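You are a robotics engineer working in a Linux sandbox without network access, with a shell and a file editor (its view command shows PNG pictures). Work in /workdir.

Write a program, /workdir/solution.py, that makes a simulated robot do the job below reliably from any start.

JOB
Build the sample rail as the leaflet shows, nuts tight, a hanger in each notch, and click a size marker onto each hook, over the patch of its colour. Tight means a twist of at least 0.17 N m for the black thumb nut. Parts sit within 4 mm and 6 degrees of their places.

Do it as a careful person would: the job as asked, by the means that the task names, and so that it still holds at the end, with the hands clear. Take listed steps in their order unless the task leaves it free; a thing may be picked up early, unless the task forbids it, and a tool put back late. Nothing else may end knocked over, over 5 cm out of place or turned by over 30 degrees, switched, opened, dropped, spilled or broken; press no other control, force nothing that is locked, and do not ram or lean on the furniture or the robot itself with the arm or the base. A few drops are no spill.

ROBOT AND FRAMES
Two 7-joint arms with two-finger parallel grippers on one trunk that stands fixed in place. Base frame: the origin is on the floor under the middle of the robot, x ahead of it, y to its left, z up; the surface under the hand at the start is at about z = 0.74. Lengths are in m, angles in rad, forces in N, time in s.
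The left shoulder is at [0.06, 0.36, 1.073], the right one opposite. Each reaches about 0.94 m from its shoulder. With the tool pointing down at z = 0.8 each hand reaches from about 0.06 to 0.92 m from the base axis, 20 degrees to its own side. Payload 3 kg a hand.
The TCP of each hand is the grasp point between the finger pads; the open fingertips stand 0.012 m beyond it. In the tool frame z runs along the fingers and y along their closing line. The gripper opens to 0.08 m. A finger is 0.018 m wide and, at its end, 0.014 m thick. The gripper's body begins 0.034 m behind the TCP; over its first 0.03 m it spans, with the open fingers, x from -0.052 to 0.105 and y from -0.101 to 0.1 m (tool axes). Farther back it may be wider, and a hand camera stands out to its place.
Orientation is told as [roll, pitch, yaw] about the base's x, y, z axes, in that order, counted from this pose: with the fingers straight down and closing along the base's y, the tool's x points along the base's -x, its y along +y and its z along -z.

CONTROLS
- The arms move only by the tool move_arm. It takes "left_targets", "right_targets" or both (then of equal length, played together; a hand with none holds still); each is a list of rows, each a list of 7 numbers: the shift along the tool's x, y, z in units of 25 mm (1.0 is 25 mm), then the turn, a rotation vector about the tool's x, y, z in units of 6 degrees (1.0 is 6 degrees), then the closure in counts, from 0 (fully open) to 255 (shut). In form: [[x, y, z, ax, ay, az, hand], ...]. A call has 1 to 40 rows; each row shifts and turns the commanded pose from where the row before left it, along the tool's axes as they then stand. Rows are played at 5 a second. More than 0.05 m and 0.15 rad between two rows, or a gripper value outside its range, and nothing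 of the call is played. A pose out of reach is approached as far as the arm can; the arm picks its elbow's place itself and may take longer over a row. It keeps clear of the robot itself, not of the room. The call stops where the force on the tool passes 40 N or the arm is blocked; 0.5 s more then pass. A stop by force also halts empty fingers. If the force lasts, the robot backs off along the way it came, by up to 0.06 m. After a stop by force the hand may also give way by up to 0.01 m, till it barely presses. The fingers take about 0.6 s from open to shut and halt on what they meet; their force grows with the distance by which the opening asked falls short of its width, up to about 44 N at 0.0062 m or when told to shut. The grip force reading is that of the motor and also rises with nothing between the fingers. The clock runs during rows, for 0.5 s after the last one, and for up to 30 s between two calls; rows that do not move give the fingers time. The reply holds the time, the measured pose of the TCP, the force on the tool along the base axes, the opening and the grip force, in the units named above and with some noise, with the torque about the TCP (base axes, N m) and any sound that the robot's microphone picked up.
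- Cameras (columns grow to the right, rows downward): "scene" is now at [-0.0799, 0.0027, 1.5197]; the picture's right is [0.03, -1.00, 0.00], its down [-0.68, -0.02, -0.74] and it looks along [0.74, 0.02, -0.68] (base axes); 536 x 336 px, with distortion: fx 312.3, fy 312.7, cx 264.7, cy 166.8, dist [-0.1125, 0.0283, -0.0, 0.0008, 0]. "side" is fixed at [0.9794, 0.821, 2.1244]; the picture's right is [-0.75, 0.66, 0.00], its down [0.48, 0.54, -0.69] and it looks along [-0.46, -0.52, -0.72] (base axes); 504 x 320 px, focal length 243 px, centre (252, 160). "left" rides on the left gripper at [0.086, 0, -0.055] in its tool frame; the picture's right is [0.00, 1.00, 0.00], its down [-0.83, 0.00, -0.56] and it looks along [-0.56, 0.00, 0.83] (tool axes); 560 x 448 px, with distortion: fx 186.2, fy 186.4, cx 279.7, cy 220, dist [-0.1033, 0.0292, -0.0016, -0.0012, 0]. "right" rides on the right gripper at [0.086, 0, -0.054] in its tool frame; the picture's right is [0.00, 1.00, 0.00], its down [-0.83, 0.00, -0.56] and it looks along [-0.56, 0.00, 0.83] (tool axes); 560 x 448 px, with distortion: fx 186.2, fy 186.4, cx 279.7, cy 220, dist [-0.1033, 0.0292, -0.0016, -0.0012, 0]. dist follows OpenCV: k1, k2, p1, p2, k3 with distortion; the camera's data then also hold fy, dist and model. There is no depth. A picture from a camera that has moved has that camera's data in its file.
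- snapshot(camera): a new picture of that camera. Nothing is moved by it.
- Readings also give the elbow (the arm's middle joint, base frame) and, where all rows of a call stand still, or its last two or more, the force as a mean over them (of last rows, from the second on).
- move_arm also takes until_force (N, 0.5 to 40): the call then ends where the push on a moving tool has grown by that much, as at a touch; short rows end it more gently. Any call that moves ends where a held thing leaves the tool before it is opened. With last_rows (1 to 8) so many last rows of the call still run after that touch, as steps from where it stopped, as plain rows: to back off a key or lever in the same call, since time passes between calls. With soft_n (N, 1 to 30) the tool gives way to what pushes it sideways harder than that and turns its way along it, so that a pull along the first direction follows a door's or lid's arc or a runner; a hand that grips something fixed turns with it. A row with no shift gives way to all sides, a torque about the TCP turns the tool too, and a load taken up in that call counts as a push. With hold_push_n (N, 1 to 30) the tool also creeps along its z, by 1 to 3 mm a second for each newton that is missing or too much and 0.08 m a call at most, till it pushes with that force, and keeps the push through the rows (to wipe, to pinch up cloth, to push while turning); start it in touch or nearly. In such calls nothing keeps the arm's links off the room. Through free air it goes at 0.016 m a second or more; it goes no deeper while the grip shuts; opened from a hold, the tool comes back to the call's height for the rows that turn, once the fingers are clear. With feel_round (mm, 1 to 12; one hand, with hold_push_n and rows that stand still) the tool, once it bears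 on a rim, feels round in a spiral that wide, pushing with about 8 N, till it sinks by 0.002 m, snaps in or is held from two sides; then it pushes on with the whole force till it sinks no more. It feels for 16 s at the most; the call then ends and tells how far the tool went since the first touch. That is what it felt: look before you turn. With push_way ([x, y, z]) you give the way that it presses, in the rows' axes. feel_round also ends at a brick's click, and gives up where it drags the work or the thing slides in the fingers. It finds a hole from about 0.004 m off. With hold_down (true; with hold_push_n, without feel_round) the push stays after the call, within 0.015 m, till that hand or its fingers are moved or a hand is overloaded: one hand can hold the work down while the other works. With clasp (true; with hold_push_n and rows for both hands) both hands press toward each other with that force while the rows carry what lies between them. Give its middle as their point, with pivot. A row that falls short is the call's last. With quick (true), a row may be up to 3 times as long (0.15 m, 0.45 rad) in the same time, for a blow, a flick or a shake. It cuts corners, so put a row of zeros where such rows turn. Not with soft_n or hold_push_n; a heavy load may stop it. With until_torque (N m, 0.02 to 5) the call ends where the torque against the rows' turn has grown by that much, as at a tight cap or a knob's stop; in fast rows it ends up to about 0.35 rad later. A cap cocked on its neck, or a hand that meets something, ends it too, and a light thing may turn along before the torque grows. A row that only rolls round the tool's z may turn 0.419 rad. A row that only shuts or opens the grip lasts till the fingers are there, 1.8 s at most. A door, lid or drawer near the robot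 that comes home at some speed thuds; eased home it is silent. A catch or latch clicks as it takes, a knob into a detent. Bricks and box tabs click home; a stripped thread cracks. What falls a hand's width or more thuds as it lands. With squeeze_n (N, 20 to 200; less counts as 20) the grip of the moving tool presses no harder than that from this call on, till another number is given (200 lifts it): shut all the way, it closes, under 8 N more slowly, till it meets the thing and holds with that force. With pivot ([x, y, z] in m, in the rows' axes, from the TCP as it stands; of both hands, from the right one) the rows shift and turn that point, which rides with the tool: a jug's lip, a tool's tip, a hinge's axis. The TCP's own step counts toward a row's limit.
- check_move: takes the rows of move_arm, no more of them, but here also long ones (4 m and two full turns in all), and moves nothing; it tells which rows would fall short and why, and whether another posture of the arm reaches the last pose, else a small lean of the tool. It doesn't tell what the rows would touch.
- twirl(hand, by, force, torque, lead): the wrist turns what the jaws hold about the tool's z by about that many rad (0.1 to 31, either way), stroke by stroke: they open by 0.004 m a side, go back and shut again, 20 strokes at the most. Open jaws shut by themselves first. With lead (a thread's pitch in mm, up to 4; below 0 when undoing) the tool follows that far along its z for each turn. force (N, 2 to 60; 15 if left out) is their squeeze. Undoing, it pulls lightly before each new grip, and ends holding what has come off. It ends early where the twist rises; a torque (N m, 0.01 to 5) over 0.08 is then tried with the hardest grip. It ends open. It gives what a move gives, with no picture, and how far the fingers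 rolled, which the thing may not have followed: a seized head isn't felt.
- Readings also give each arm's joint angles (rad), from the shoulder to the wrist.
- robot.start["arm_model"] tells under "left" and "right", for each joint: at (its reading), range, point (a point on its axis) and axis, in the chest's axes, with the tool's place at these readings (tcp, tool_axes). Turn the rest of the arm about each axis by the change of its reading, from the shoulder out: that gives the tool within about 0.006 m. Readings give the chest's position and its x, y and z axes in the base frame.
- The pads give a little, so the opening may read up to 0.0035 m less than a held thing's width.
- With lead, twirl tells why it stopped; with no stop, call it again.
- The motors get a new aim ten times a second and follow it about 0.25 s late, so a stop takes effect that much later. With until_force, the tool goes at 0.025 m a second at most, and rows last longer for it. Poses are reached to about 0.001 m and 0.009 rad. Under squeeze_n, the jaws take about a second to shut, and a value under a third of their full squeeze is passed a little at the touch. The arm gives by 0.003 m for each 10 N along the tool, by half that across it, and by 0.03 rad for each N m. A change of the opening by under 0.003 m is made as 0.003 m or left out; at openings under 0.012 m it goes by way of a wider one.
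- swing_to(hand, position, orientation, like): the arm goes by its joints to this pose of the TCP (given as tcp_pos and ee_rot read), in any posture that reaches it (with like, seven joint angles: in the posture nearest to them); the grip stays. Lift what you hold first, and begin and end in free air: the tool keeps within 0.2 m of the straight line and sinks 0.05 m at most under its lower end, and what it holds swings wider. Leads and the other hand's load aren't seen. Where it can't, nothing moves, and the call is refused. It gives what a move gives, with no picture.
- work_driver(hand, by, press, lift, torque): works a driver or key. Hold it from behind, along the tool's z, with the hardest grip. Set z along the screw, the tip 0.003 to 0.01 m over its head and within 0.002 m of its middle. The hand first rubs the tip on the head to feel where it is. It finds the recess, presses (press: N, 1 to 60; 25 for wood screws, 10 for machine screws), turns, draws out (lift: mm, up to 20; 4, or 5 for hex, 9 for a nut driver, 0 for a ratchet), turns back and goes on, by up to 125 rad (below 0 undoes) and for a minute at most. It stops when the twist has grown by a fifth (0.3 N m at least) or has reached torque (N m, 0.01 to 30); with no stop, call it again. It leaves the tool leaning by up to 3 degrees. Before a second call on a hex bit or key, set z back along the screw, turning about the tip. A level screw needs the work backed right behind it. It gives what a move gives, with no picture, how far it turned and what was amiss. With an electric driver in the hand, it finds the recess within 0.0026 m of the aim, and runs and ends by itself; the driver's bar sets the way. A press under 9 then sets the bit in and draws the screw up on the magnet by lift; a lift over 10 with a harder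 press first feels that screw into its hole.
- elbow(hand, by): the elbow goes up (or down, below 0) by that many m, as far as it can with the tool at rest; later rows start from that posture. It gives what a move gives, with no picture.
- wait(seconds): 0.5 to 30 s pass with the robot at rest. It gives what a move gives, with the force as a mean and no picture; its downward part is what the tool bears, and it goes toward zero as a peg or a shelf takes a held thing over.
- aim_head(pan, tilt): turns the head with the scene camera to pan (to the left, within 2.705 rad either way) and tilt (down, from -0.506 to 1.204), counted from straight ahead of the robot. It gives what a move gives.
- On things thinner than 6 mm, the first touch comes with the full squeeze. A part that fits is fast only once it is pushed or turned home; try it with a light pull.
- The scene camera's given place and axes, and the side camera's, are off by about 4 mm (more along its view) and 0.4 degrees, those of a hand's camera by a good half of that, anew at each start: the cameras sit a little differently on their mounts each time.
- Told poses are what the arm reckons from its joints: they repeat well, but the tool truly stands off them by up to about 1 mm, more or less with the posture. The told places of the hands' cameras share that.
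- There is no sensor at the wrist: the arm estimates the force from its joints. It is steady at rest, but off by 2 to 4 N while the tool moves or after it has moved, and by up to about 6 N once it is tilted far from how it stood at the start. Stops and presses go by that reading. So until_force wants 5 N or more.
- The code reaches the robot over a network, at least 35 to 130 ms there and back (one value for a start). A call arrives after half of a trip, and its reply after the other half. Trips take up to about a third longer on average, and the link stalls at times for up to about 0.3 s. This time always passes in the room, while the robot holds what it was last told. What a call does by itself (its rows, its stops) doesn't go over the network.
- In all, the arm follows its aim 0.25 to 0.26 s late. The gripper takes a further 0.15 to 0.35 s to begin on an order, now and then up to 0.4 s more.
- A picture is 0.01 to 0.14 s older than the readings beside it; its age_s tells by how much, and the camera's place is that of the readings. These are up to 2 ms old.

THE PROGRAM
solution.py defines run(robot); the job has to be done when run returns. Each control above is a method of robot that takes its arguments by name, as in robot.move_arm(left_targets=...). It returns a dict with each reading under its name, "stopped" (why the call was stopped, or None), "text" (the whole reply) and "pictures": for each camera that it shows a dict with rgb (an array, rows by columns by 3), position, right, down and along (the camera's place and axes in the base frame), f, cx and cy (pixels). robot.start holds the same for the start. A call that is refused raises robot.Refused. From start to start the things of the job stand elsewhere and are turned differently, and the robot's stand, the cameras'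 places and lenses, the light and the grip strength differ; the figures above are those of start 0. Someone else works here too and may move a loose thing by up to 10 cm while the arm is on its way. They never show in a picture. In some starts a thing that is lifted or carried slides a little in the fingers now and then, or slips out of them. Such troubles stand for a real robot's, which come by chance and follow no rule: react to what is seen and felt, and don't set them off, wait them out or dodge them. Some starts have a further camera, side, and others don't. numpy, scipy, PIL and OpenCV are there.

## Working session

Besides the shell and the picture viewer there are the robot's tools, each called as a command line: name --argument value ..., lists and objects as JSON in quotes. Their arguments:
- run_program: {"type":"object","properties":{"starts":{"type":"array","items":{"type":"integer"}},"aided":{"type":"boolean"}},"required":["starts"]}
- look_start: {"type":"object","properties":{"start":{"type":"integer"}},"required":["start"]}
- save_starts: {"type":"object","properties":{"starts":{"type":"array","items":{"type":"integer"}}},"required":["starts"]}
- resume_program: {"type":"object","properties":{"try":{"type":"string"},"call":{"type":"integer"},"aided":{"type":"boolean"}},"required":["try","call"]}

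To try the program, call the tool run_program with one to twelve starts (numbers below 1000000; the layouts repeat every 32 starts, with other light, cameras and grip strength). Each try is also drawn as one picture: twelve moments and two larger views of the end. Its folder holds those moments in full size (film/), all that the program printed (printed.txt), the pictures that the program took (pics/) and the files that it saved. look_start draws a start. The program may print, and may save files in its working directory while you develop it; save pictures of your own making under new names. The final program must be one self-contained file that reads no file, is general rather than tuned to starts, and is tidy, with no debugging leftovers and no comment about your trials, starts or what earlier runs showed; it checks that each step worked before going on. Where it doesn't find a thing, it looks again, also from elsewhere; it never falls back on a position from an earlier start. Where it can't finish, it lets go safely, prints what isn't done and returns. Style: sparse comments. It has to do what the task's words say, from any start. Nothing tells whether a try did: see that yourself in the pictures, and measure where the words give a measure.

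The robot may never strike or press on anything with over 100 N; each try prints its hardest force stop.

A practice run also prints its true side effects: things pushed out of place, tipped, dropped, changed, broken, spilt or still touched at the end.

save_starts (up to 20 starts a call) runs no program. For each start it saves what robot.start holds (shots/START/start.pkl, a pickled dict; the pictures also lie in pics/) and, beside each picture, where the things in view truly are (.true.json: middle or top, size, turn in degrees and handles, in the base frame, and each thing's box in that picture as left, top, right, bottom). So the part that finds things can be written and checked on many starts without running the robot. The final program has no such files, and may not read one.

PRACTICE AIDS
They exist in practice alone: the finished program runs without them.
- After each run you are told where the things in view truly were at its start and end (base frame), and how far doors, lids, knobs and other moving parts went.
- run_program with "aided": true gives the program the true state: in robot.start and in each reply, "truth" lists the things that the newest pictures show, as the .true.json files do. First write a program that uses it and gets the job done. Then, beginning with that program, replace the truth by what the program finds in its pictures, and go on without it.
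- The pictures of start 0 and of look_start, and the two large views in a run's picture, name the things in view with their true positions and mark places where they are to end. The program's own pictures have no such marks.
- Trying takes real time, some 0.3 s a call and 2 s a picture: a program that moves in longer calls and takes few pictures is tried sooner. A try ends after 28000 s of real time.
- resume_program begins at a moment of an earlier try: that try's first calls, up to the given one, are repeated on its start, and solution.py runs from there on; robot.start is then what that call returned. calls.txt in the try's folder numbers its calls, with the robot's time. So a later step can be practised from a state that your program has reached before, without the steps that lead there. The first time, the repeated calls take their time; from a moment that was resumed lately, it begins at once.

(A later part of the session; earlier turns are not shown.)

```bash
cd /workdir && cat src/10_geometry.py src/20_views.py
```

```text
"""Builds the sample rail: foot, posts, notched rail, thumb nuts, hangers and size markers."""
import collections
import contextlib
import heapq
import itertools

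import cv2
import numpy as np
from scipy import fft, ndimage
from scipy.optimize import linear_sum_assignment
from scipy.spatial import ConvexHull
from scipy.spatial.transform import Rotation

MM = 0.001
DEG = np.pi / 180
X, Y, Z = np.eye(3)
TOOL_DOWN = np.diag([-1.0, 1.0, -1.0])
TABLE = 0.74


class Trouble(Exception):
    """A step did not work."""


class Missing(Trouble):
    def __init__(self, thing):
        super().__init__(f'the {thing.name} is not where it should be')
        self.thing = thing


@contextlib.contextmanager
def imagined(subject, **state):
    """Lets plans be tried as if an arm or a thing were in another state."""
    real = {name: getattr(subject, name) for name in state}
    vars(subject).update(state)
    try:
        yield
    finally:
        vars(subject).update(real)


# ---------------------------------------------------------------- poses (4 x 4 matrices)

def rot(vector):
    return cv2.Rodrigues(np.asarray(vector, float))[0]


def rotvec(matrix):
    return Rotation.from_matrix(matrix[:3, :3]).as_rotvec()


def frame(place=(0, 0, 0), axes=np.eye(3)):
    pose = np.eye(4)
    pose[:3, :3], pose[:3, 3] = axes, place
    return pose


def shift(x=0.0, y=0.0, z=0.0):
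    return frame((x, y, z))


def turn(axis, angle):
    return frame(axes=rot(np.asarray(axis) * angle))


def flat(x, y, z, yaw):
    return frame((x, y, z), rot(Z * yaw))


def inv(pose):
    return frame(-pose[:3, :3].T @ pose[:3, 3], pose[:3, :3].T)


def apply(pose, points):
    return np.asarray(points) @ pose[:3, :3].T + pose[:3, 3]


def unit(vectors):
    vectors = np.asarray(vectors, float)
    return vectors / np.maximum(np.linalg.norm(vectors, axis=-1, keepdims=True), 1e-12)


def wrap(angle, period=2 * np.pi):
    return (angle + period / 2) % period - period / 2


def heading(vector):
    return np.arctan2(vector[1], vector[0])


def angle_between(a, b):
    return np.arccos(np.clip(unit(a) @ unit(b), -1, 1))


def aligning(a, b):
    """The least rotation that takes direction a to b."""
    return rot(unit(np.cross(a, b)) * angle_between(a, b))


def distance(a, b):
    return np.linalg.norm(a[:3, 3] - b[:3, 3])


def tool_pose(place, yaw=0.0, pitch=0.0):
    return frame(place, rot(Z * yaw) @ rot(Y * pitch) @ TOOL_DOWN)


# ---------------------------------------------------------------- shapes of the parts (given in mm)

def box(xs, ys, zs):
    return np.array(list(itertools.product(xs, ys, zs)), float)


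def ring(radius, z, x=0.0, sides=12):
    a = np.linspace(0, 2 * np.pi, sides + 1)
    return np.c_[x + radius * np.cos(a), radius * np.sin(a), np.full(sides + 1, z)]


def drum(radius, bottom, top, x=0.0):
    return np.r_[ring(radius, bottom, x), ring(radius, top, x)]


def slab(outline, thickness):
    return np.array([(x, y, z) for x, z in outline for y in (-thickness / 2, thickness / 2)], float)


def square(x, y, z, half_x, half_y):
    return [(x + i * half_x, y + j * half_y, z) for i, j in ((-1, -1), (1, -1), (1, 1), (-1, 1), (-1, -1))]


class Shape:
    """A union of convex solids and of lines drawn on them, with sample points along all edges."""

    def __init__(self, solids, lines=(), step=2.0):
        hulls = [ConvexHull(np.asarray(s, float) * MM) for s in solids]
        self.planes = [np.unique(h.equations.round(7), axis=0) for h in hulls]
        self.solids = [h.points[h.vertices] for h in hulls]
        self.corners = np.concatenate(self.solids or [np.zeros((1, 3))])
        self.middle, self.half = (self.corners.min(0) + self.corners.max(0)) / 2, np.ptp(self.corners, axis=0) / 2
        self.radius = np.linalg.norm(self.half)
        self.step = step * MM
        rows = []
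        for k, hull in enumerate(hulls):
            for i, neighbours in enumerate(hull.neighbors):
                for j in neighbours[neighbours > i]:
                    normals = hull.equations[[i, j], :3]
                    if normals[0] @ normals[1] < 0.99:
                        ends = hull.points[np.intersect1d(hull.simplices[i], hull.simplices[j])]
                        edge = self._samples(*ends, normals)
                        for other in self.planes[:k] + self.planes[k + 1:]:
                            edge = edge[(edge[:, :3] @ other[:, :3].T + other[:, 3]).max(1) > 0.05 * MM]
                        rows.append(edge)
        for line in lines:
            line = np.asarray(line, float) * MM
            rows += [self._samples(a, b, np.zeros((2, 3))) for a, b in zip(line, line[1:])]
        rows = np.concatenate(rows)
        self.points, self.tangents, self.normals = rows[:, :3], rows[:, 3:6], rows[:, 6:].reshape(-1, 2, 3)
        self.sharp = (self.normals[:, 0] * self.normals[:, 1]).sum(1) < 0.6

    def _samples(self, a, b, normals):
        n = max(1, round(np.linalg.norm(b - a) / self.step))
        points = a + np.outer((np.arange(n) + 0.5) / n, b - a)
        return np.c_[points, np.tile(np.r_[(b - a) / n, normals.ravel()], (n, 1))]

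    def gap(self, points):
        """A lower bound of each point's distance from the shape, below 0 inside."""
        return np.min([(points @ p[:, :3].T + p[:, 3]).max(-1) for p in self.planes], axis=0)

    def least_gap(self, points, enough):
        near = (np.abs(points - self.middle) < self.half + enough).all(1)
        return self.gap(points[near]).min(initial=enough) if near.any() else enough

    def hides(self, points, eye, margin):
        """Which of the points the shape, grown by margin, hides from the eye."""
        hidden = np.zeros(len(points), bool)
        if np.linalg.norm(np.cross(unit(points - eye), self.middle - eye), axis=1).min(initial=9) > self.radius + margin:
            return hidden
        for p in self.planes:
            near = points @ p[:, :3].T + p[:, 3] - margin
            rate = (eye - points) @ p[:, :3].T + 1e-12
            enter = np.where(rate < 0, -near / rate, 0).max(1)
            leave = np.where(rate > 0, -near / rate, 1).min(1)
            hidden |= enter < leave
        return hidden


SOCKET_X, SOCKET_TOP, PLATE_TOP = 148 * MM, 39 * MM, 10 * MM
POST_LENGTH, STUD_LENGTH, EYE_HEIGHT, NOTCH_FLOOR = 160 * MM, 26 * MM, 14 * MM, 14 * MM
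NUT_HEIGHT, BOARD_TOP, RIB_TOP = 12 * MM, 8 * MM, 16 * MM
HANGER_DROP, HANGER_PITCH = 116 * MM, 36 * MM
NOTCHES = (np.arange(6) - 2.5) * 40 * MM
PATCHES = np.array([(x, -46 * MM, PLATE_TOP) for x in NOTCHES])

FOOT = Shape([box((-172, 172), (-60, 60), (0, 10))]
             + [box((x - 13.5, x + 13.5), (-13.5, 13.5), (10, 39)) for x in (-148, 148)],
             [square(x / MM, -46, 10, 9.5, 8.5) for x in NOTCHES], step=3)
POST = Shape([box((-9, 9), (-9, 9), (0, 160)), drum(2.5, 160, 186)])
RAIL = Shape([box((-137, 137), (-4.2, 4.2), (0, 14))]
             + [box((x - 11, x + 11), (-9, 9), (0, 14)) for x in (-148, 148)]
             + [slab([(x - 15, 14), (x + 15, 14), (x + 10, 18), (x - 10, 18)], 8) for x in range(-120, 121, 40)],
             [ring(4.2, z, x) for x in (-148, 148) for z in (0, 14)])
NUT = Shape([drum(12.2, -6, 6)], [ring(3, z) for z in (-6, 6)])
MARKER = Shape([box((-14, 14), (-8, 8), (-10, 10))], step=1.5)
HANGER = Shape([slab(outline, 7) for outline in (
    [(-116, -116), (116, -116), (117, -109), (-117, -109)],
    [(-19, -61), (19, -61), (19, -49.5), (-19, -49.5)],
    [(-10, -49.5), (4, -49.5), (-8, -26), (-17, -26)],
    [(-17, -26), (-8, -26), (-5.5, 0), (-13.5, 0)],
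    [(-13.5, 0), (13.5, 0), (12, 6), (-12, 6)],
    [(5.5, 0), (13.5, 0), (14, -12), (8, -14)],
    *([(s * 19, -61), (s * 19, -49.5), (s * 117, -85), (s * 112, -95)] for s in (-1, 1)),
    *([(s * 117, -85), (s * 120, -94), (s * 117, -109), (s * 112, -109), (s * 112, -95)] for s in (-1, 1)))]
    + [slab([(-8, 6), (8, 6), (6, 13), (-6, 13)], 3)])
HANGER_CORE = np.concatenate([np.linspace((a, 0, b), (c, 0, d), n) for a, b, c, d, n in (
    (-114, -112, 114, -112, 13), (-114, -92, -19, -56, 7), (114, -92, 19, -56, 7), (-2, -52, -12, -26, 3),
    (-11, -14, -9, 2, 2), (0, 4, 10, -8, 2))]) * MM
BOARD = Shape([box((-165, 165), (-105, 105), (0, 8))]
              + [box((x - 4, x + 4), (y, 95), (8, 16)) for x, y in ((-100, -42), (0, -42), (100, 61))], step=4)
RACK = Shape([box((-125, 125), (-111, 111), (0, 8))], step=6)
PEGS = Shape([box((x - 6, x + 6), (-100, 100), (8, 26)) for x in (-60, 60)], step=6)
LEAFLET = Shape([box((0, 3), (-211, 211), (0, 300))], step=8)
CLUTTER = Shape([box((-20, 200), (215, 700), (0, 100))], step=10)
EDGE = Shape([], [[(0, -400, 0), (0, 400, 0)]], step=6)
PADS = Shape([], [[(9.9, s * 42.6, 7.8), (9.9, s * 48.5, 7.8), (9.9, s * 48.5, -5.7), (-8.1, s * 48.5, -5.7),
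                   (-8.1, s * 40.6, -5.7)] for s in (-1, 1)], step=1)
FINGER = Shape([box((-10, 10), (0, 13.5), (-7, 11.5)),
                np.r_[box((-10, 10), (8, 14), (-7,)), box((-11, 11), (10, 27), (-25, -34))]])
PALM = Shape([box((-23, 23), (-102, 102), (-120, -34)), box((-52, -23), (-17, 17), (-85, -44)),
              drum(45, -260, -120)], step=5)
CAMERA = Shape([slab([(89, -48), (108, -70), (92, -86), (72, -62)], 28),
                slab([(80, -64), (80, -80), (23, -104), (23, -90)], 14)], step=4)
FOREARM = Shape([drum(52, -55, 130)[:, [0, 2, 1]], np.r_[box((-48, 48), (55, 125), (0,)), drum(60, 200, 390)]], step=15)


def gripper(pose, gap):
    """The gripper's pieces with their poses; the camera comes last."""
    return [(FINGER, pose @ shift(y=gap / 2)), (FINGER, pose @ turn(Z, np.pi) @ shift(y=gap / 2)),
            (PALM, pose), (CAMERA, pose)]


def resting(shape, attitude, level):
    """The shape's pose with its middle over the origin and its underside `level` above the table."""
    pose = attitude @ frame(-shape.middle)
    return shift(z=TABLE + level - apply(pose, shape.corners)[:, 2].min()) @ pose


def turned_about(point, rotation, pose):
    return frame(point, rotation) @ frame(-point) @ pose


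# ---------------------------------------------------------------- pictures

COLOURS = ('yellow', 'orange', 'red', 'purple', 'blue', 'green')
# log(red / green) and log(blue / green)
TINTS = dict(yellow=(0.18, -0.95), orange=(0.5, -0.62), red=(1.0, -0.1), purple=(0.32, 0.55), blue=(-0.47, 0.47),
             green=(-0.63, -0.5), wood=(0.19, -0.32), grey=(0.0, 0.0))
FATTENING = 0.4
FAT = [0]  #dev


class View:
    """A picture with its camera. `blocks` lists (shape, pose) of what rides in front of the lens."""

    def __init__(self, picture, mount=np.eye(4), blocks=()):
        u, _, v = np.linalg.svd(np.array([picture['right'], picture['down'], picture['along']], float).T)
        self.told = frame(picture['position'], u @ v)
        self.pose = self.told @ mount
        self.focal = np.array([picture['f'], picture.get('fy', picture['f'])], float)
        self.centre = np.array([picture['cx'], picture['cy']]) - 0.5
        self.lens = np.array(picture.get('dist', np.zeros(5)), float)
        self.rgb = np.asarray(picture['rgb'], np.float32)
        self.size = np.array(self.rgb.shape[1::-1])
        self.blocks = list(blocks)
        smooth, level = (cv2.GaussianBlur(self.rgb, (0, 0), blur) for blur in (0.6, 4))
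        self.slopes = [cv2.Scharr(smooth, cv2.CV_32F, *d) / (32 * (level + 20)) for d in ((1, 0), (0, 1))]
        self.grain = max(3 * np.median(np.linalg.norm(self.slopes[0], axis=2)), 0.02)
        tint = np.log((smooth[..., ::2] + 8) / (smooth[..., 1:2] + 8))
        tint -= np.median(tint[np.linalg.norm(tint, axis=2) < 0.2], axis=0)
        self.tints = np.linalg.norm(tint[:, :, None] - np.float32(list(TINTS.values())), axis=3).argmin(2)

    @property
    def eye(self):
        return self.pose[:3, 3]

    def pixels(self, points, pose=None):
        q = apply(inv(self.pose if pose is None else pose), points)
        x, y = np.moveaxis(np.clip(q[..., :2] / np.maximum(q[..., 2:], 1e-4), -3, 3), -1, 0)
        k1, k2, p1, p2, k3 = self.lens
        r = x * x + y * y
        radial = 1 + r * (k1 + r * (k2 + r * k3))
        return np.stack([x * radial + 2 * p1 * x * y + p2 * (r + 2 * x * x),
                         y * radial + p1 * (r + 2 * y * y) + 2 * p2 * x * y], -1) * self.focal + self.centre

    def sees(self, points, others=()):
        uv = self.pixels(points)
        seen = (uv > 3).all(1) & (uv < self.size - 4).all(1) & (apply(inv(self.pose), points)[:, 2] > 0.01)
        for shape, pose in [*self.blocks, *others]:
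            back = inv(pose)
            seen[seen] = ~shape.hides(apply(back, points[seen]), apply(back, self.eye), 0.7 * MM)
        return seen

    def read(self, image, uv):
        uv = uv.astype(np.float32)
        return cv2.remap(image, uv[..., 0], uv[..., 1], cv2.INTER_LINEAR, borderMode=cv2.BORDER_REPLICATE)

    def colours(self, points):
        return self.read(self.rgb, self.pixels(points))

    def mask(self, tint):
        return np.float32(self.tints == list(TINTS).index(tint))

    def covered(self, pieces):
        image = np.zeros(self.rgb.shape[:2], np.uint8)
        for shape, pose in pieces:
            for solid in shape.solids:
                uv = self.pixels(apply(pose, (solid[:, None] + solid).reshape(-1, 3) / 2))
                cv2.fillConvexPoly(image, cv2.convexHull(uv.astype(np.int32)), 1)
        return cv2.dilate(image, np.ones((5, 5))) > 0

    def white_bars(self):
        shade = cv2.GaussianBlur(self.rgb.min(2), (0, 0), 0.7)
        shade /= np.median(shade)
        return np.clip(cv2.morphologyEx(shade, cv2.MORPH_TOPHAT, np.ones((13, 13))) / 0.25, 0, 1) * np.clip((shade - 0.8) / 0.4, 0, 1)

    def edges(self, uv, normals, reach):
        """Offsets and strengths (0 to 1) of the clearest edges along each normal."""
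        offsets = np.arange(-reach - 1, reach + 1.1, 0.5)
        line = uv[:, None] + offsets[None, :, None] * normals[:, None]
        gx, gy = (self.read(s, line) for s in self.slopes)
        nx, ny = normals[:, 0, None, None], normals[:, 1, None, None]
        rise = np.linalg.norm(gx * nx + gy * ny, axis=2)
        clear = np.maximum(rise - np.linalg.norm(gy * nx - gx * ny, axis=2), 0)[:, 2:-2]
        before, here, after = rise[:, :-4], rise[:, 2:-2], rise[:, 4:]
        peak = (here >= rise[:, 1:-3]) & (here > rise[:, 3:-1]) & (here > (before + after) / 2)
        exact = offsets[2:-2] + np.clip((after - before) / (2 * (2 * here - before - after) + 1e-9), -0.6, 0.6)
        strength = peak * clear ** 2 / (clear ** 2 + 2 * self.grain ** 2)
        best = np.argsort(-strength, axis=1)[:, :8]
        return np.take_along_axis(exact, best, 1), np.take_along_axis(strength, best, 1)


def outline(shape, pose, view, others=()):
    """The shape's edge points in a view, their normals in the picture, their weights, which way is out
    (0 for an inner edge), and which are not hidden."""
    eye = apply(inv(pose), view.eye)
    facing = (shape.normals * unit(eye - shape.points)[:, None]).sum(2) >= 0
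    rim = facing[:, 0] != facing[:, 1]
    keep = rim | (facing.all(1) & shape.sharp)
    keep[keep] = ~shape.hides(shape.points[keep], eye, -0.05 * MM)
    keep[keep] = view.sees(apply(pose, shape.points[keep]))
    points = shape.points[keep]
    step, out = (view.pixels(apply(pose, points + way / 2)) - view.pixels(apply(pose, points - way / 2))
                 for way in (shape.tangents[keep], shape.normals[keep].sum(1) * MM))
    normals, weights = unit(step) @ [[0, 1], [-1, 0]], np.minimum(np.linalg.norm(step, axis=1) / 3, 1.5)
    return points, normals, weights, rim[keep] * np.sign((out * normals).sum(1)), view.sees(apply(pose, points), others)


def fit(shape, start, views, shifts, turns, axes=None, others=(), tries=120, doubt=0.3):
    """The pose near `start` whose edges match the views best, and the share of its edges that match.

    shifts (mm) and turns (degrees) tell how far off `start` may be, along and about `axes`
    (by default the base axes, at the shape's middle). A seventh unknown is how much a picture fattens the shape.
    Edges that the others hide count against the match with the weight `doubt`.
    """
    axes = frame(apply(start, shape.middle)) if axes is None else axes
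    spread = np.r_[np.broadcast_to(shifts, 3) * MM, np.broadcast_to(turns, 3) * DEG, 0]
    random = np.random.default_rng(0)
    state, score = np.zeros(7), 0.0

    def posed(d):
        return axes @ frame(d[:3] * spread[:3], rot(d[3:6] * spread[3:6])) @ inv(axes) @ start

    for scatter, count in ((1.0, tries), (0.25, tries // 4), (0.0, 1), (0.0, 1)):
        poses = [posed(state + 0.01 * d) for d in np.r_[np.zeros((1, 7)), np.eye(6, 7)]]
        found, total = [], 5
        for view in views:
            *parts, free = outline(shape, poses[0], view, others)
            total += parts[2] @ np.where(free, 1, doubt)
            stride = 1 + free.sum() // 400 if scatter else 1
            points, normals, weights, out = (part[free][::stride] for part in parts)
            if len(points):
                uv = np.array([view.pixels(apply(p, points)) for p in poses])
                rates = ((uv[1:] - uv[0]) * normals).sum(2).T / 0.01
                reach = int(np.clip(2.5 * scatter * np.percentile(np.linalg.norm(rates, axis=1), 90), 4, 50))
                found.append((np.c_[rates, FATTENING * out], weights * stride, *view.edges(uv[0], normals, reach)))
        if not found:
            return start, 0.0
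        rates, weights, offsets, strengths = (np.concatenate(a).astype(np.float32) for a in zip(*found))
        steps = random.uniform(-1.7, 1.7, (count, 7)) * scatter * (spread > 0)
        steps[0] = 0
        widest = np.clip(0.3 * scatter * np.median(np.linalg.norm(rates, axis=1)), 1.0, 5.0)
        outer = (rates[:, :, None] * rates[:, None, :]).reshape(-1, 49)
        for blur in np.geomspace(widest, 0.7, 9):
            miss = offsets - (steps.astype(np.float32) @ rates.T)[:, :, None]
            match = strengths * np.exp(miss * miss * np.float32(-0.5 / blur ** 2))
            share = match * (weights / (match.sum(2) + 0.15))[:, :, None] * np.float32(0.25 / blur ** 2)
            normal = (share.sum(2) @ outer).reshape(-1, 7, 7) + np.eye(7)
            steps = np.linalg.solve(normal, ((share * offsets).sum(2) @ rates - state)[:, :, None])[:, :, 0]
        miss = offsets - (steps @ rates.T)[:, :, None]
        scores = (strengths * np.exp(-0.5 * miss ** 2)).max(2) @ weights / total
        best = np.argmax(scores - 0.005 * ((state + steps) ** 2).sum(1))
        state, score = np.r_[(state + steps[best])[:6], 0], scores[best]
        FAT[0] = steps[best][6] * FATTENING  #dev
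    return posed(state), score
```

```bash
cd /workdir && cat src/25_finding.py
```

```text
# ---------------------------------------------------------------- finding things

def camera_mount(pictures, lens):
    """How a hand's camera sits off its told place, from the open finger pads in its pictures."""
    still = dict(pictures[0], position=lens[:3, 3], right=lens[:3, 0], down=lens[:3, 1], along=lens[:3, 2],
                 rgb=np.median([p['rgb'] for p in pictures], axis=0))
    view = View(still)
    pad = view.colours(np.array([[(4 * MM, y, -3 * MM) for y in (-45 * MM, 45 * MM)]])).mean()
    rough, _ = fit(PADS, np.eye(4), [View(dict(still, rgb=np.minimum(still['rgb'], 1.5 * pad + 10)))], 3, 0)
    exact, _ = fit(PADS, rough, [view], 0.5, 0)
    return frame(-lens[:3, :3].T @ exact[:3, 3])


class Grid:
    """Square cells over a piece of the table."""

    def __init__(self, low, high, cell):
        self.low, self.cell = np.array(low, float), cell
        self.xy = np.stack(np.meshgrid(*(np.arange(a, b, cell) for a, b in zip(low, high)), indexing='ij'), -1)
        self.shape = self.xy.shape[:2]

    def at(self, z):
        return np.dstack([self.xy, np.full(self.shape, z)])

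    def seen(self, view, z, others=()):
        points = self.at(z)[::4, ::4]
        seen = view.sees(points.reshape(-1, 3), others).reshape(points.shape[:2])
        return cv2.resize(seen.astype(np.float32), self.shape[::-1]) > 0.99

    def peaks(self, scores, apart, count):
        """The cells of the highest local maxima."""
        cells = np.argwhere((scores == ndimage.maximum_filter(scores, 2 * int(apart / self.cell) + 1)) & (scores > 0))
        return [tuple(c) for c in cells[np.argsort(-scores[tuple(cells.T)])[:count]]]

    def merge(self, views, z, measure, others=()):
        """The mean of a measure over the views that show each cell."""
        points, seen = self.at(z), [self.seen(view, z, others) for view in views]
        return sum(s * measure(view, view.pixels(points)) for s, view in zip(seen, views)) / (sum(seen) + 0.3)

    def match(self, field, places, weights, yaws, count, spins=0):
        """Where weighted places (complex numbers) cover the most of a field, as poses at height 0."""
        spectrum, scores = fft.fft2(field), []
        for spin in np.exp(1j * np.asarray(yaws)):
            cells, stamp = np.round(places * spin / self.cell), np.zeros(self.shape, complex)
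            np.add.at(stamp, (cells.real.astype(int) % self.shape[0], cells.imag.astype(int) % self.shape[1]),
                      weights * spin ** spins)
            scores.append(np.float32(fft.ifft2(spectrum * fft.fft2(stamp).conj()).real))
        best = np.argmax(scores, axis=0)
        return [flat(*self.xy[c], 0, yaws[best[c]]) for c in self.peaks(np.max(scores, axis=0), 12 * MM, count)]


def edge_field(view, uv):
    """Clearness and doubled direction of the edges in a resampled picture, as complex numbers."""
    image = np.log(cv2.GaussianBlur(view.read(view.rgb, uv), (0, 0), 0.8) + 20)
    field = ((np.gradient(image, axis=0) + 1j * np.gradient(image, axis=1)) ** 2).sum(2)
    return field / (np.abs(field) + 0.08 ** 2)


def dark_field(view, uv):
    return np.log(110 / (view.read(view.rgb, uv).max(2) + 10))


def tint_field(tint):
    return lambda view, uv: view.read(view.mask(tint), uv)


def search_edges(shape, rest, views, grid, yaws, count, others=(), level=None, within=1):
    """Likely poses of a shape that lies as in `rest` but for its place and yaw, by the edges of its upper side."""
    points, along = apply(rest, shape.points), unit(shape.tangents @ rest[:3, :3].T)
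    keep = (np.abs(along[:, 2]) < 0.7) & (((shape.normals @ rest[2, :3]).max(1) > 0.4) | ~shape.normals.any((1, 2)))
    level = np.median(points[keep, 2]) if level is None else level
    keep &= np.abs(points[:, 2] - level) < 4.5 * MM
    places, directions = points[keep, :2] @ [1, 1j], along[keep, :2] @ [1, 1j]
    field = grid.merge(views, level, edge_field, others) * within
    return [pose @ rest for pose in grid.match(field, places, -directions ** 2, np.asarray(yaws) * DEG, count, 2)]


def search_patch(field, grid, half, rim, yaws, count):
    """Likely poses of a rectangle within which a field is high, and low on a rim around it."""
    places = Grid(-np.add(half, rim), np.add(half, rim), grid.cell).xy.reshape(-1, 2) + grid.cell / 2
    inside = (np.abs(places) < half).all(1)
    return grid.match(field, places @ [1, 1j], inside / inside.sum() - ~inside / (~inside).sum(), np.asarray(yaws) * DEG, count)


def search_space(core, views, images, grid, count):
    """Likely poses, in any attitude, of a thin thing whose core points fall where the images are high."""
    volume = np.dstack([sum(grid.seen(view, z) * view.read(image, view.pixels(grid.at(z))) for view, image in zip(views, images))
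                        for z in TABLE + grid.cell * np.arange(60)])
    volume = np.pad(np.maximum(volume, -0.5), 1, constant_values=-0.5)
    corner, random = np.r_[grid.low, TABLE] - grid.cell, np.random.default_rng(0)
    seeds = corner + grid.cell * np.argwhere(volume >= 0.45 * volume.max())
    axes = Rotation.random(100000, random)
    core = core - (middle := core.mean(0))
    places = random.choice(seeds, len(axes)) - axes.apply(random.choice(core, len(axes)))
    for stage, size in enumerate(np.geomspace(3, 0.3, 24)):
        if stage % 6 == 0:
            field = ndimage.gaussian_filter(ndimage.maximum_filter(volume, int(size) | 1), 0.6 * size)
        cells = (places[:, None] + core @ axes.as_matrix().transpose(0, 2, 1) - corner) / grid.cell + 0.5
        scores = field[tuple(np.clip(cells, 0, np.subtract(field.shape, 1)).astype(int).transpose(2, 0, 1))].mean(1)
        best = scores.reshape(-1, 8 if stage else 1).argmax(1) + np.arange(0, len(scores), 8 if stage else 1)
        best = best[np.argsort(-scores[best])[:int(2000 * 0.87 ** stage)]].repeat(8)
        jitter = size * random.normal(size=(len(best), 6)) * (np.arange(len(best)) % 8 > 0)[:, None]
        places, axes = places[best] + 2 * MM * jitter[:, :3], Rotation.from_rotvec(0.04 * jitter[:, 3:]) * axes[best]
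    poses = []
    for pose in (frame(places[k], axes[k].as_matrix()) @ frame(-middle) for k in range(0, len(places), 8)):
        if all(np.abs(apply(pose, core) - apply(other, core)).max() > 15 * MM for other in poses):
            poses.append(pose)
    return poses[:count]


def best_fit(shape, starts, views, shifts, turns, others=()):
    return max((fit(shape, start, views, shifts, turns, others=others, tries=40) for start in starts),
               key=lambda found: found[1], default=(None, 0.0))


def marker_guesses(colour, place, views):
    """Poses near `place` in which a marker's outline matches the blots of its colour."""
    angles = np.arange(24) * 15 * DEG
    ways, blots = np.array([np.cos(angles), np.sin(angles)]), []
    for view in views:
        centre, size = view.pixels(place), view.focal[0] / np.linalg.norm(place - view.eye) * MM
        labels, _ = ndimage.label(cv2.morphologyEx(view.mask(colour), cv2.MORPH_OPEN, np.ones((3, 3))))
        cells = np.argwhere(labels)[:, ::-1]
        ids, away = labels[labels > 0], np.linalg.norm(cells - centre, axis=1) / size
        cells = cells[np.isin(ids, ids[away < 12]) & (away < 40)]
        if len(cells) > (8 * size) ** 2 and view.sees(place + MARKER.corners).all():
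            blots.append((view, size, (cells @ ways).max(0) + 1.5))
    if not blots:
        return []
    axes = Rotation.from_matrix([rot(Z * yaw) @ rot(a * 90 * DEG) for a in (Z, X, Y) for yaw in angles[:12]])
    places, core = np.tile(place, (len(axes), 1)), MARKER.corners - 1.5 * MM * np.sign(MARKER.corners)
    for k in range(16):
        arms = core @ axes.as_matrix().transpose(0, 2, 1)
        nudged = places[:, None] + arms + np.array([0 * arms, *(0 * arms + MM * a for a in np.eye(3)),
                                                    *(np.cross(0.05 * a, arms) for a in np.eye(3))])
        reach = np.concatenate([((view.pixels(nudged) @ ways).max(2) - edge) / size + 1 for view, size, edge in blots], 2)
        miss, rates = reach[0], (reach[1:] - reach[0]).transpose(1, 0, 2)
        weights = 1 / (1 + (miss / np.where(miss > 0, 1, 2) / max(1, 4 - k / 2)) ** 2)
        stiffness = np.diag([0.1, 0.1, 0.5, *[30 if k < 6 else 1] * 2, 0.1])
        step = -np.linalg.solve((rates * weights[:, None]) @ rates.transpose(0, 2, 1) + stiffness,
                                rates @ (weights * miss)[:, :, None])[:, :, 0]
        places, axes = places + MM * step[:, :3], Rotation.from_rotvec(0.05 * step[:, 3:]) * axes
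    costs = np.minimum(np.abs(miss), 3).mean(1)
    guesses = []
    for k in np.argsort(costs):
        if all(np.abs(np.diag(axes[k].as_matrix().T @ g[:3, :3])).min() < 0.97 for g in guesses):
            guesses.append(frame(places[k], axes[k].as_matrix()))
    return guesses[:5]


def face_shades(pose, views, axis, sign):
    """For each view of a marker's face: its weight, and the brightness of the middle's extremes against the rim."""
    half = MARKER.corners.max(0)
    long, short = (k for k in range(3) if k != axis)
    points = np.zeros((11, 11, 3))
    points[..., axis] = sign * half[axis]
    points[..., long], points[..., short] = np.meshgrid(np.linspace(-0.6, 0.6, 11) * half[long],
                                                        np.linspace(-0.8, 0.8, 11) * half[short])
    points = apply(pose, points)
    for view in views:
        sight = view.eye - points[5, 5]
        facing = sign * pose[:3, axis] @ unit(sight)
        if facing > 0.25 and view.sees(points[5]).all():
            shade = view.colours(points)
            rim = max(np.median(shade[row], axis=0).sum() for row in (0, -1))
            yield (facing * 0.12 / np.linalg.norm(sight)) ** 2, np.median(shade[3:8].sum(2), axis=1).min() / rim, \
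                np.percentile(shade[2:9].min(2), 90) * 3 / rim


def fit_marker(colour, place, views, others=()):
    """A marker's pose with its slot along -z, how well it matches, and how clearly the slot's side shows."""
    found = []
    for guess in marker_guesses(colour, place, views):
        pose, score = fit(MARKER, guess, views, 1, 4, others=others, tries=40)
        digits = [(weight, (white > 0.9) == (axis == 1)) for axis in range(3) for sign in (-1, 1)
                  for weight, _, white in face_shades(pose, views, axis, sign)]
        agree = sum(w * ok for w, ok in digits) / (sum(w for w, _ in digits) + 1e-6)
        slot = sum(-sign * weight * np.clip((0.78 - dark) / 0.15, -1, 1) for sign in (-1, 1)
                   for weight, dark, _ in face_shades(pose, views, 2, sign))
        found.append((score + 0.2 * (agree - 1), pose if slot > 0 else pose @ turn(X, np.pi), abs(slot)))
    score, pose, slot = max(found, key=lambda f: f[0], default=(0.0, None, 0.0))
    return pose, score, slot


def nearest(views, place, others):
    return sorted((v for v in views if v.sees(place[None] + 8 * MM * Z, others)[0]), key=lambda v: np.linalg.norm(v.eye - place))[:3]


def fit_nut(place, views, others=()):
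    """A nut near `place`, level, leaning or on edge; what isn't black gets no score."""
    starts = [frame(place, rot(a * 18 * DEG)) for a in (0 * X, X, -X, Y, -Y)]
    standing = [flat(*place, yaw * DEG) @ turn(X, 90 * DEG) for yaw in range(0, 180, 30)]
    pose, score = best_fit(NUT, starts, views, 4.5, (6, 6, 0), others)
    on_edge, rival = best_fit(NUT, standing, views, 4.5, (0, 0, 10), others)
    if rival > score + 0.05:
        pose, score = on_edge, rival
    body = apply(pose, ring(8, 0) * MM)[None]
    shades = [np.median(v.colours(body).max(2)) / np.median(v.rgb) for v in nearest(views, pose[:3, 3], others)]
    return pose, score * (np.median(shades or 1) < 0.65)


def fit_hanger(pose, views, others=()):
    """A hanger that stands on its bar near `pose`, upright or leaning."""
    bar = pose @ shift(z=-HANGER_DROP)
    return fit(HANGER, pose, views, (3, 1.5, 0.5), (5, 0, 1), bar, others)
```

```bash
cd /workdir && cat src/30_arms.py src/40_scene.py
```

```text
# ---------------------------------------------------------------- arms

STRETCHED, WRIST_ROLL, BENT_BACK = 0.5, 2.3, -0.35
OPEN = 80 * MM


class Chain:
    """An arm's joints, for telling which tool poses it reaches and where its links then lie."""

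    def __init__(self, model, chest):
        self.zero = np.array(model['at'])
        self.low, self.high = np.array(model['range']).T
        self.low[3:6], self.high[4] = (STRETCHED, -WRIST_ROLL, BENT_BACK), WRIST_ROLL
        self.points = apply(chest, model['point'])
        self.axes = unit(model['axis']) @ chest[:3, :3].T
        self.tool = chest @ frame(model['tcp'], np.array(model['tool_axes']).T)
        self.shoulder = self.points[0]

    def forward(self, angles):
        """Tool poses, joint points and joint axes for rows of joint angles."""
        poses = np.tile(np.eye(4), (len(angles), 1, 1))
        points, axes = np.zeros((2, len(angles), 7, 3))
        for k, (point, axis) in enumerate(zip(self.points, self.axes)):
            points[:, k], axes[:, k] = poses[:, :3, :3] @ point + poses[:, :3, 3], poses[:, :3, :3] @ axis
            joint = np.tile(np.eye(4), (len(angles), 1, 1))
            joint[:, :3, :3] = Rotation.from_rotvec(np.outer(angles[:, k] - self.zero[k], axis)).as_matrix()
            joint[:, :3, 3] = point - joint[:, :3, :3] @ point
            poses = poses @ joint
        return poses @ self.tool, points, axes

    def solve(self, goals):
        """For each goal: the least room (rad) left to a joint, the angles, the forearm's pose."""
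        goals = np.reshape(goals, (-1, 4, 4))
        angles = np.tile(np.r_[0, 0.5, 0, 1.5, 0, 1.1, 0], (len(goals), 1))
        angles[:, 0] = np.arctan2(*(goals[:, 1::-1, 3] - self.shoulder[1::-1]).T) * self.axes[0, 2]
        for k in range(24):
            poses, points, axes = self.forward(angles)
            twist = Rotation.from_matrix(goals[:, :3, :3] @ poses[:, :3, :3].transpose(0, 2, 1)).as_rotvec()
            if k == 0:
                angles[:, 6] += (twist * axes[:, 6]).sum(1)
                continue
            miss = np.c_[goals[:, :3, 3] - poses[:, :3, 3], 0.3 * twist]
            rates = np.concatenate([np.cross(axes, poses[:, None, :3, 3] - points), 0.3 * axes], 2)
            drift = -0.3 * (k < 16) * angles * [0, 0, 1, 0, 0.2, 0, 0]
            rest = miss - (drift[:, None] @ rates)[:, 0]
            pull = np.linalg.solve(rates.transpose(0, 2, 1) @ rates + 2e-4 * np.eye(6), rest[:, :, None])
            change = drift + (rates @ pull)[:, :, 0]
            angles += change / np.maximum(np.abs(change).max(1, keepdims=True) / 0.4, 1)
            angles[:, 3] = np.maximum(angles[:, 3], STRETCHED)
        middle = (self.low + self.high) / 2
        angles = middle + wrap(angles - middle)
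        room = np.minimum(angles - self.low, self.high - angles).min(1) - 50 * np.linalg.norm(miss, axis=1)
        return room, angles, self.forearms(angles)

    def forearms(self, angles):
        """Poses at the wrist, with y toward the side that it bulges to and z toward the elbow."""
        _, points, axes = self.forward(angles)
        inward = axes[:, 5] * -np.sign(self.shoulder[1] * self.axes[5, 1])
        back = axes[:, 4] * np.sign(self.axes[4] @ (self.points[3] - self.points[4]))
        return [frame(p, np.c_[np.cross(y, z), y, z]) for p, y, z in zip(points[:, 5], inward, back)]


class Arm:
    """One arm with its gripper and camera.

    `aim` is the pose that it was last told, `hold` the pose of the held thing in the tool's frame.
    """

    def __init__(self, body, side):
        self.body, self.side = body, side
        start = body.robot.start
        self.chain = Chain(start['arm_model'][side], frame(start['chest position'], np.array(start['chest axes']).T))
        self.aim, self.opening, self.grip, self.hold = self.pose, OPEN, None, None
        picture = start['pictures'][side]
        self.lens = inv(self.pose) @ View(picture).told
        self.mount = camera_mount([picture], self.lens)

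    def reading(self, name):
        return np.array(self.body.readings[f'{self.side}_{name}'], float)

    @property
    def pose(self):
        return frame(self.reading('tcp_pos'), Rotation.from_euler('xyz', self.reading('ee_rot')).as_matrix() @ TOOL_DOWN)

    @property
    def gap(self):
        return float(self.reading('finger_gap'))

    @property
    def held(self):
        return self.grip and self.grip.thing

    @property
    def other(self):
        return next(arm for arm in self.body.arms if arm is not self)

    @property
    def outward(self):
        return np.sign(self.chain.shoulder[1])

    def pieces(self, pose):
        if self.held:
            return gripper(pose, self.grip.width) + [(self.held.shape, pose @ self.hold)]
        return gripper(pose, self.opening)

    def range_to(self, point):
        return np.linalg.norm((point - self.chain.shoulder)[:2])

    def look(self):
        view = View(self.body.snapshot(self.side), self.mount)
        view.tool = view.told @ inv(self.lens)
        view.blocks = gripper(view.tool, self.gap)[:-1]
        return view

    def lean_and_spin(self, pose):
        """A pose's tilt from upright and its turn about the tool, counted within the wrist's travel."""
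        lean = aligning(-Z, pose[:3, 2])
        middle = heading(pose[:3, 3] - self.chain.shoulder) - self.outward * 45 * DEG
        return rotvec(lean), middle + wrap(heading(lean.T @ -pose[:3, 0]) - middle)

    def way(self, start, goal, step, swing):
        (lean, spin), (end_lean, end_spin) = self.lean_and_spin(start), self.lean_and_spin(goal)
        angle = np.linalg.norm(end_lean - lean) + abs(end_spin - spin)
        count = max(1, int(np.ceil(max(distance(start, goal) / step, angle / swing))))
        return [frame(start[:3, 3] + t * (goal[:3, 3] - start[:3, 3]),
                      rot(lean + t * (end_lean - lean)) @ rot(Z * (spin + t * (end_spin - spin))) @ TOOL_DOWN)
                for t in np.arange(1, count + 1) / count]

    def play(self, poses, **options):
        """Sends the tool through these poses, one a row. Returns why it was stopped, if it was."""
        steps = [inv(a) @ b for a, b in zip([self.aim, *poses], poses)]
        closure = round(255 * (1 - self.opening / OPEN))
        rows = [[*map(float, s[:3, 3] / 0.025), *map(float, rotvec(s) / (6 * DEG)), closure] for s in steps]
        self.aim = poses[-1]
        for k in range(0, len(rows), 40):
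            reply = self.body.call('move_arm', **{f'{self.side}_targets': rows[k:k + 40]}, **options)
            if reply['stopped'] or 'out of reach' in reply['text']:
                self.aim = self.pose
                return reply['stopped'] or 'out of reach'
        return None

    def move(self, *goals, step=48 * MM, swing=0.145, rest=0, **options):
        poses = []
        for start, goal in zip([self.aim, *goals], goals):
            sinks = start[2, 3] - goal[2, 3] > 0.3 * distance(start, goal)
            poses += poses[-1:] + self.way(start, goal, min(step, 25 * MM) if sinks else step, swing)
        return self.play(poses + poses[-1:] * rest, **options)

    def settle(self, goal, within=0.4 * MM):
        """Takes out what is left between the tool and a goal in free air."""
        for _ in range(3):
            self.aim = self.pose
            if distance(self.aim, goal) < within and np.linalg.norm(rotvec(inv(self.aim) @ goal)) < 0.008:
                return
            self.move(goal, step=10 * MM)
        self.aim = self.pose

    def open(self, gap=OPEN, **options):
        self.opening = float(gap)
        return self.play([self.aim] * 2, **options)


class Body:
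    """The robot with its latest readings."""

    def __init__(self, robot):
        self.robot, self.readings = robot, dict(robot.start)
        self.arms = [Arm(self, 'left'), Arm(self, 'right')]
        self.heard = ''

    def call(self, name, **arguments):
        try:
            reply = getattr(self.robot, name)(**arguments)
        except self.robot.Refused as refusal:
            raise Trouble(f'{name} was refused: {refusal}') from refusal
        self.readings.update(reply)
        self.heard += ''.join(line for line in reply['text'].splitlines() if line.startswith('heard'))
        return reply

    def snapshot(self, camera):
        return self.call('snapshot', camera=camera)['pictures'][camera]

    def nearer_arm(self, point):
        return min(self.arms, key=lambda arm: arm.range_to(point))


# ---------------------------------------------------------------- the scene

LEVELS = (RIB_TOP, 0.0, BOARD_TOP)
LYING = turn(Y, 90 * DEG)
ON_SIDE = turn(X, 90 * DEG)
FIT_NEEDED = 0.42
PARTS = dict(post=2, rail=1, nut=2, hanger=6, **dict.fromkeys(COLOURS, 1))


class Thing:
    def __init__(self, name, shape, pose, built=False):
        self.name, self.shape, self.pose, self.built = name, shape, pose, built
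        self.certainty, self.home = 1.0, pose

    @property
    def centre(self):
        return apply(self.pose, self.shape.middle)

    @property
    def stands(self):
        return self.pose[2, 2] > 0.95 and self.centre[2] < TABLE + 0.08

    def away(self, points):
        """How far points lie outside the rectangle that the thing covers."""
        return (np.abs(apply(inv(self.pose), points) - self.shape.middle) - self.shape.half)[..., :2].max(-1)


def bounds(pieces):
    corners = [apply(pose, shape.corners) for shape, pose in pieces]
    return np.reshape([(c.min(0), c.max(0)) for c in corners], (-1, 2, 3))


def clearance(pieces, others, enough=25 * MM):
    """How far these (shape, pose) pieces keep from the others and from the table."""
    own, theirs = bounds(pieces), bounds(others)
    least = min(enough, own[:, 0, 2].min() - TABLE)
    apart = np.maximum(own[:, None, 0] - theirs[:, 1], theirs[:, 0] - own[:, None, 1]).max(2)
    for i, j in np.argwhere(apart < least):
        (shape, pose), (other, place) = pieces[i], others[j]
        between = inv(place) @ pose
        least = min(other.least_gap(apply(between, shape.points), least),
                    shape.least_gap(apply(inv(between), other.points), least))
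    return least


class Scene:
    """What is known to be on the table. `expected` is the part that is being built, as it is to sit."""

    def __init__(self):
        self.things, self.front, self.patches, self.expected = [], None, None, None
        self.grid = Grid((0.45, -0.72), (1.1, 0.72), 3 * MM)

    def loose(self, name):
        return [t for t in self.things if t.name == name and not t.built]

    def lacks(self, name):
        return PARTS[name] - sum(t.name == name for t in self.things)

    def the(self, name):
        for thing in self.things:
            if thing.name == name:
                return thing
        raise Trouble(f'the {name} is not to be seen')

    @property
    def surface(self):
        """The cells between the table's front edge and the things at its back."""
        cells = self.grid.at(TABLE)
        behind = (cells[..., 0] > self.the('leaflet').pose[0, 3] - 20 * MM) & (cells[..., 1] > self.the('leaflet').pose[1, 3] - 0.22)
        return (cells[..., 0] > self.front + 8 * MM) & ~behind

    @property
    def slots(self):
        return [self.the('rack').pose @ shift(0, k * HANGER_PITCH, BOARD_TOP + HANGER_DROP) for k in np.arange(6) - 2.5]

    def others(self, *skip):
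        return [(t.shape, t.pose) for t in self.things if t not in skip]

    def support(self, points):
        """The height above the table of what lies under each point."""
        return np.max([level * (self.the(name).away(points) < 0)
                       for name, level in (('board', BOARD_TOP), ('rack', BOARD_TOP), ('foot', PLATE_TOP))], axis=0)

    def note(self, name, shape, pose, score, needed=FIT_NEEDED):
        """Adds a thing if its fit is good and its place is not taken."""
        if score > needed and clearance([(shape, shift(z=6 * MM) @ pose)], self.others()) > -4.5 * MM:
            self.things.append(Thing(name, shape, pose))
            return True
        return False

    def update(self, views, overview):
        """Finds all things anew but those that are built, which stay with the foot."""
        known = {t.name: t.pose for t in self.things}
        built, self.things = [t for t in self.things if t.built], []
        self.find_fixtures(views, overview, known)
        moved = self.the('foot').pose @ inv(known.get('foot', np.eye(4)))
        for thing in built:
            thing.pose = moved @ thing.pose
        self.things += built
        if part := self.expected:
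            pose, score = fit(part.shape, moved @ part.pose, views, 2, 1, others=self.others())
            if score > 0.5:
                self.things.append(Thing(part.name, part.shape, pose))
        self.find_hangers(views)
        for _ in range(self.lacks('post')):
            self.find_bar('post', POST, [LYING], views)
        if self.lacks('rail'):
            self.find_bar('rail', RAIL, [np.eye(4), ON_SIDE, ON_SIDE @ ON_SIDE], views)
        for colour in COLOURS:
            if self.lacks(colour):
                self.find_marker(colour, views)
        self.find_nuts(views)

    def find_fixtures(self, views, overview, known):
        on_table, grid = shift(z=TABLE), self.grid

        def find(name, shape, starts, shifts=(4, 4, 0), turns=(0, 0, 1.5), seen=views):
            pose, score = best_fit(shape, starts + ([known[name]] if name in known else []), seen, shifts, turns)
            if name in known:
                moved = np.abs(apply(pose, shape.corners) - apply(known[name], shape.corners)).max()
                if score < 0.3 or not 5 * MM < moved < 0.2:
                    pose, score = known[name], 1.0
            self.note(name, shape, pose, score, 0.3)

        find('foot', FOOT, search_edges(FOOT, on_table, views, grid, range(0, 360, 2), 3))
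        foot = self.the('foot').pose
        behind = Grid((foot[0, 3] + 0.06, -0.5), (1.3, 0.5), grid.cell)
        find('leaflet', LEAFLET, search_edges(LEAFLET, on_table @ turn(Y, 29 * DEG), [overview, *views], behind,
                                              range(-20, 21, 2), 6, level=TABLE), (4, 25, 0), (0, 1, 1.5), [overview, *views])
        self.things.append(Thing('clutter', CLUTTER, frame(self.the('leaflet').pose[:3, 3])))
        find('board', BOARD, search_edges(BOARD, on_table, views, grid, range(-44, 45, 2), 3, self.others()))
        wood = grid.merge(views, TABLE + BOARD_TOP, tint_field('wood'))
        wood *= self.the('board').away(grid.at(TABLE)) > 10 * MM
        find('rack', RACK, [on_table @ pose for pose in search_patch(ndimage.grey_closing(wood, 10), grid, RACK.half[:2],
                                                                   20 * MM, range(-44, 45, 2), 3)], (5, 5, 0), (0, 0, 2))
        self.things.append(Thing('pegs', PEGS, self.the('rack').pose))
        if self.front is None:
            self.find_front(views)
        if self.patches is None:
            places = apply(foot, PATCHES)
            votes = [[sum(v.read(v.mask(c), v.pixels(p[None, None]))[0, 0] for v in views) for c in COLOURS] for p in places]
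            self.patches = [COLOURS[k] for k in linear_sum_assignment(votes, maximize=True)[1]]

    def find_front(self, views):
        """The table's front edge. It lies before whatever stands on the table."""
        self.front = min(apply(t.pose, t.shape.corners)[:, 0].min() for t in self.things if t.name != 'foot')
        grid = Grid((self.front - 0.2, -0.72), (self.front - 6 * MM, 0.72), self.grid.cell)
        edge, score = best_fit(EDGE, search_edges(EDGE, shift(z=TABLE), views, grid, [0], 3), views, (3, 0, 0), (0, 0, 0.5))
        if score > FIT_NEEDED:
            self.front = apply(edge, EDGE.points)[:, 0].max()

    def find_hangers(self, views):
        found = sorted((fit_hanger(slot, views) for slot in self.slots), key=lambda f: -f[1])[:self.lacks('hanger')]
        for pose, score in found:
            if score < 0.45:
                pose, score = max((pose, score), self.fallen_hanger(views), key=lambda f: f[1])
            if score > 0.33:
                self.things.append(Thing('hanger', HANGER, pose))

    def fallen_hanger(self, views):
        known = [(t.shape, t.pose) for t in self.things if t.shape in (HANGER, RAIL, POST, LEAFLET)]
        images = [(view.white_bars() - 0.4) * ~view.covered(known) for view in views]
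        grid = Grid((self.front - 0.08, -0.6), (self.the('leaflet').pose[0, 3], 0.72), 4 * MM)
        starts = [pose @ turn(Z, flip) for pose in search_space(HANGER_CORE, views, images, grid, 3) for flip in (0, np.pi)]
        pose, score = best_fit(HANGER, starts, views, 3, 2, self.others())
        return pose, score * (score > FIT_NEEDED)

    def find_bar(self, name, shape, attitudes, views):
        cells = self.grid.at(TABLE)
        on_board = self.the('board').away(cells) < 5 * MM
        on_table = self.surface & (np.min([self.the(n).away(cells) for n in ('board', 'rack', 'foot')], axis=0) > 10 * MM)
        found = []
        for level, attitude in itertools.product(LEVELS, attitudes):
            starts = search_edges(shape, resting(shape, attitude, level), views, self.grid, range(0, 180, 2), 4,
                                  self.others(), within=on_board if level else on_table)
            starts = [s for s in starts if clearance([(shape, shift(z=6 * MM) @ s)], self.others()) > 0][:3]
            if shape is POST:
                starts += [turned_about(apply(s, Z * POST_LENGTH / 2), rot(Z * np.pi), s) for s in starts]
            found.append(best_fit(shape, starts, views, (4, 4, 1), (0.5, 0.5, 1.5), self.others()))
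            if found[-1][1] > 0.55 and self.note(name, shape, *found[-1]):
                return
        leaning = [fit(shape, pose, views, (4, 4, 5), 3, others=self.others()) for pose, score in found if score]
        found += [(pose, score - 0.1) for pose, score in leaning]
        any(self.note(name, shape, *f) for f in sorted(found, key=lambda f: -f[1]))

    def blots(self, views, measure, count, within=1):
        """The places on the table or on what lies flat on it where a measure is high over a small spot."""
        field = self.grid.merge(views, TABLE + self.support(self.grid.at(TABLE)) + 9 * MM, measure, self.others())
        field -= ndimage.grey_opening(field, 15)
        places = [spot[:3, 3] for spot in search_patch(field * self.surface * within, self.grid, (9 * MM, 9 * MM), 15 * MM, [0], count)]
        return [place + Z * (TABLE + self.support(place) + 8 * MM) for place in places]

    def find_marker(self, colour, views):
        patch = apply(self.the('foot').pose, PATCHES[self.patches.index(colour)])
        for place in self.blots(views, tint_field(colour), 3, np.linalg.norm(self.grid.xy - patch[:2], axis=2) > 0.02):
            if self.note(colour, MARKER, *fit_marker(colour, place, nearest(views, place, self.others()))[:2], 0.25):
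                return

    def find_nuts(self, views):
        found = [fit_nut(place, nearest(views, place, self.others()), self.others()) for place in self.blots(views, dark_field, 6)]
        for pose, score in sorted(found, key=lambda f: -f[1]):
            if self.lacks('nut'):
                self.note('nut', NUT, pose, score)

    def refit(self, thing, views):
        """Measures a thing anew near its known pose. Returns how well it matches."""
        others = self.others(thing)
        if thing.name in COLOURS and not thing.built:
            pose, score, thing.certainty = fit_marker(thing.name, thing.centre, views, others)
        elif thing.name == 'nut' and not thing.built:
            pose, score = fit_nut(thing.centre, views, others)
        elif thing.name == 'hanger' and not (thing.built or thing.stands):
            pose, score = best_fit(HANGER, [thing.pose, thing.pose @ turn(Z, np.pi)], views, 3, 2, others)
        else:
            return self.refine(thing, views, 2)
        if score > 0.3:
            thing.pose = pose
            return self.refine(thing, views)
        return score

    def refine(self, thing, views, slack=1.0):
        """Corrects a thing's pose within the freedom that its seat leaves it. Returns how well it matches."""
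        start, axes, shifts, turns = thing.pose, None, (1.5, 1.5, 1), (1, 1, 1)
        if thing.name == 'foot':
            shifts, turns = (2, 2, 0), (0, 0, 1)
        elif thing.name == 'hanger' and thing.built:
            axes, shifts, turns = start, (1, 1, 0), (0.4, 0.4, 3)
        elif thing.name == 'hanger' and thing.stands:
            axes, shifts, turns = start @ shift(z=-HANGER_DROP), (1.5, 0.7, 0.2), (2.5, 0, 0.5)
        elif thing.name == 'post' and thing.built:
            axes, shifts, turns = start, (0.7, 0.7, 0.5), (0.5, 0.5, 1.5)
        elif thing.name == 'rail' and thing.built:
            axes, shifts, turns = start, (1, 1, 0.5), (0, 0, 0.3)
        elif thing.shape in (NUT, MARKER):
            turns = (3, 3, 3 * (thing.shape is MARKER))
        level = None if thing.built or thing.shape is HANGER else self.levelled(thing)
        if level is not None:
            start, shifts, turns = level, (*shifts[:2], 0), (0, 0, turns[2])
        pose, score = fit(thing.shape, start, views, np.multiply(shifts, slack), np.multiply(turns, slack), axes,
                          self.others(thing), 60, 0)
        if score > 0.3:
            thing.pose = shift(z=max(TABLE - bounds([(thing.shape, pose)])[0, 0, 2], 0)) @ pose
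        return score

    def upright_place(self, thing):
        """Where a thing that lay wrongly can be put down the right way up."""
        if thing.shape is HANGER:
            return max(self.slots, key=lambda slot: clearance([(HANGER, shift(z=0.03) @ slot)], self.others(thing), 0.04))
        level = bounds([(thing.shape, thing.home)])[0, 0, 2] - TABLE
        return flat(*apply(thing.home, thing.shape.middle)[:2], 0, heading(thing.home[:3, 0])) @ resting(thing.shape, np.eye(4), level)

    def levelled(self, thing):
        """The pose in which a thing lies flat on its support, if it nearly does."""
        axes = np.r_[thing.pose[:3, :3].T, -thing.pose[:3, :3].T]
        up = axes[axes[:, 2].argmax()]
        pose = turned_about(thing.centre, aligning(up, Z), thing.pose)
        under = bounds([(thing.shape, pose)])[0, 0, 2] - TABLE
        level = self.support(thing.centre) * (thing.name != 'foot')
        if thing.shape in (POST, RAIL) and level and under > (level + RIB_TOP) / 2:
            level = RIB_TOP
        if angle_between(up, Z) * thing.shape.radius < 2.2 * MM + 0.02 * thing.shape.radius and -6 * MM < under - level < 3 * MM:
            return shift(z=level - under) @ pose
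        return None
```

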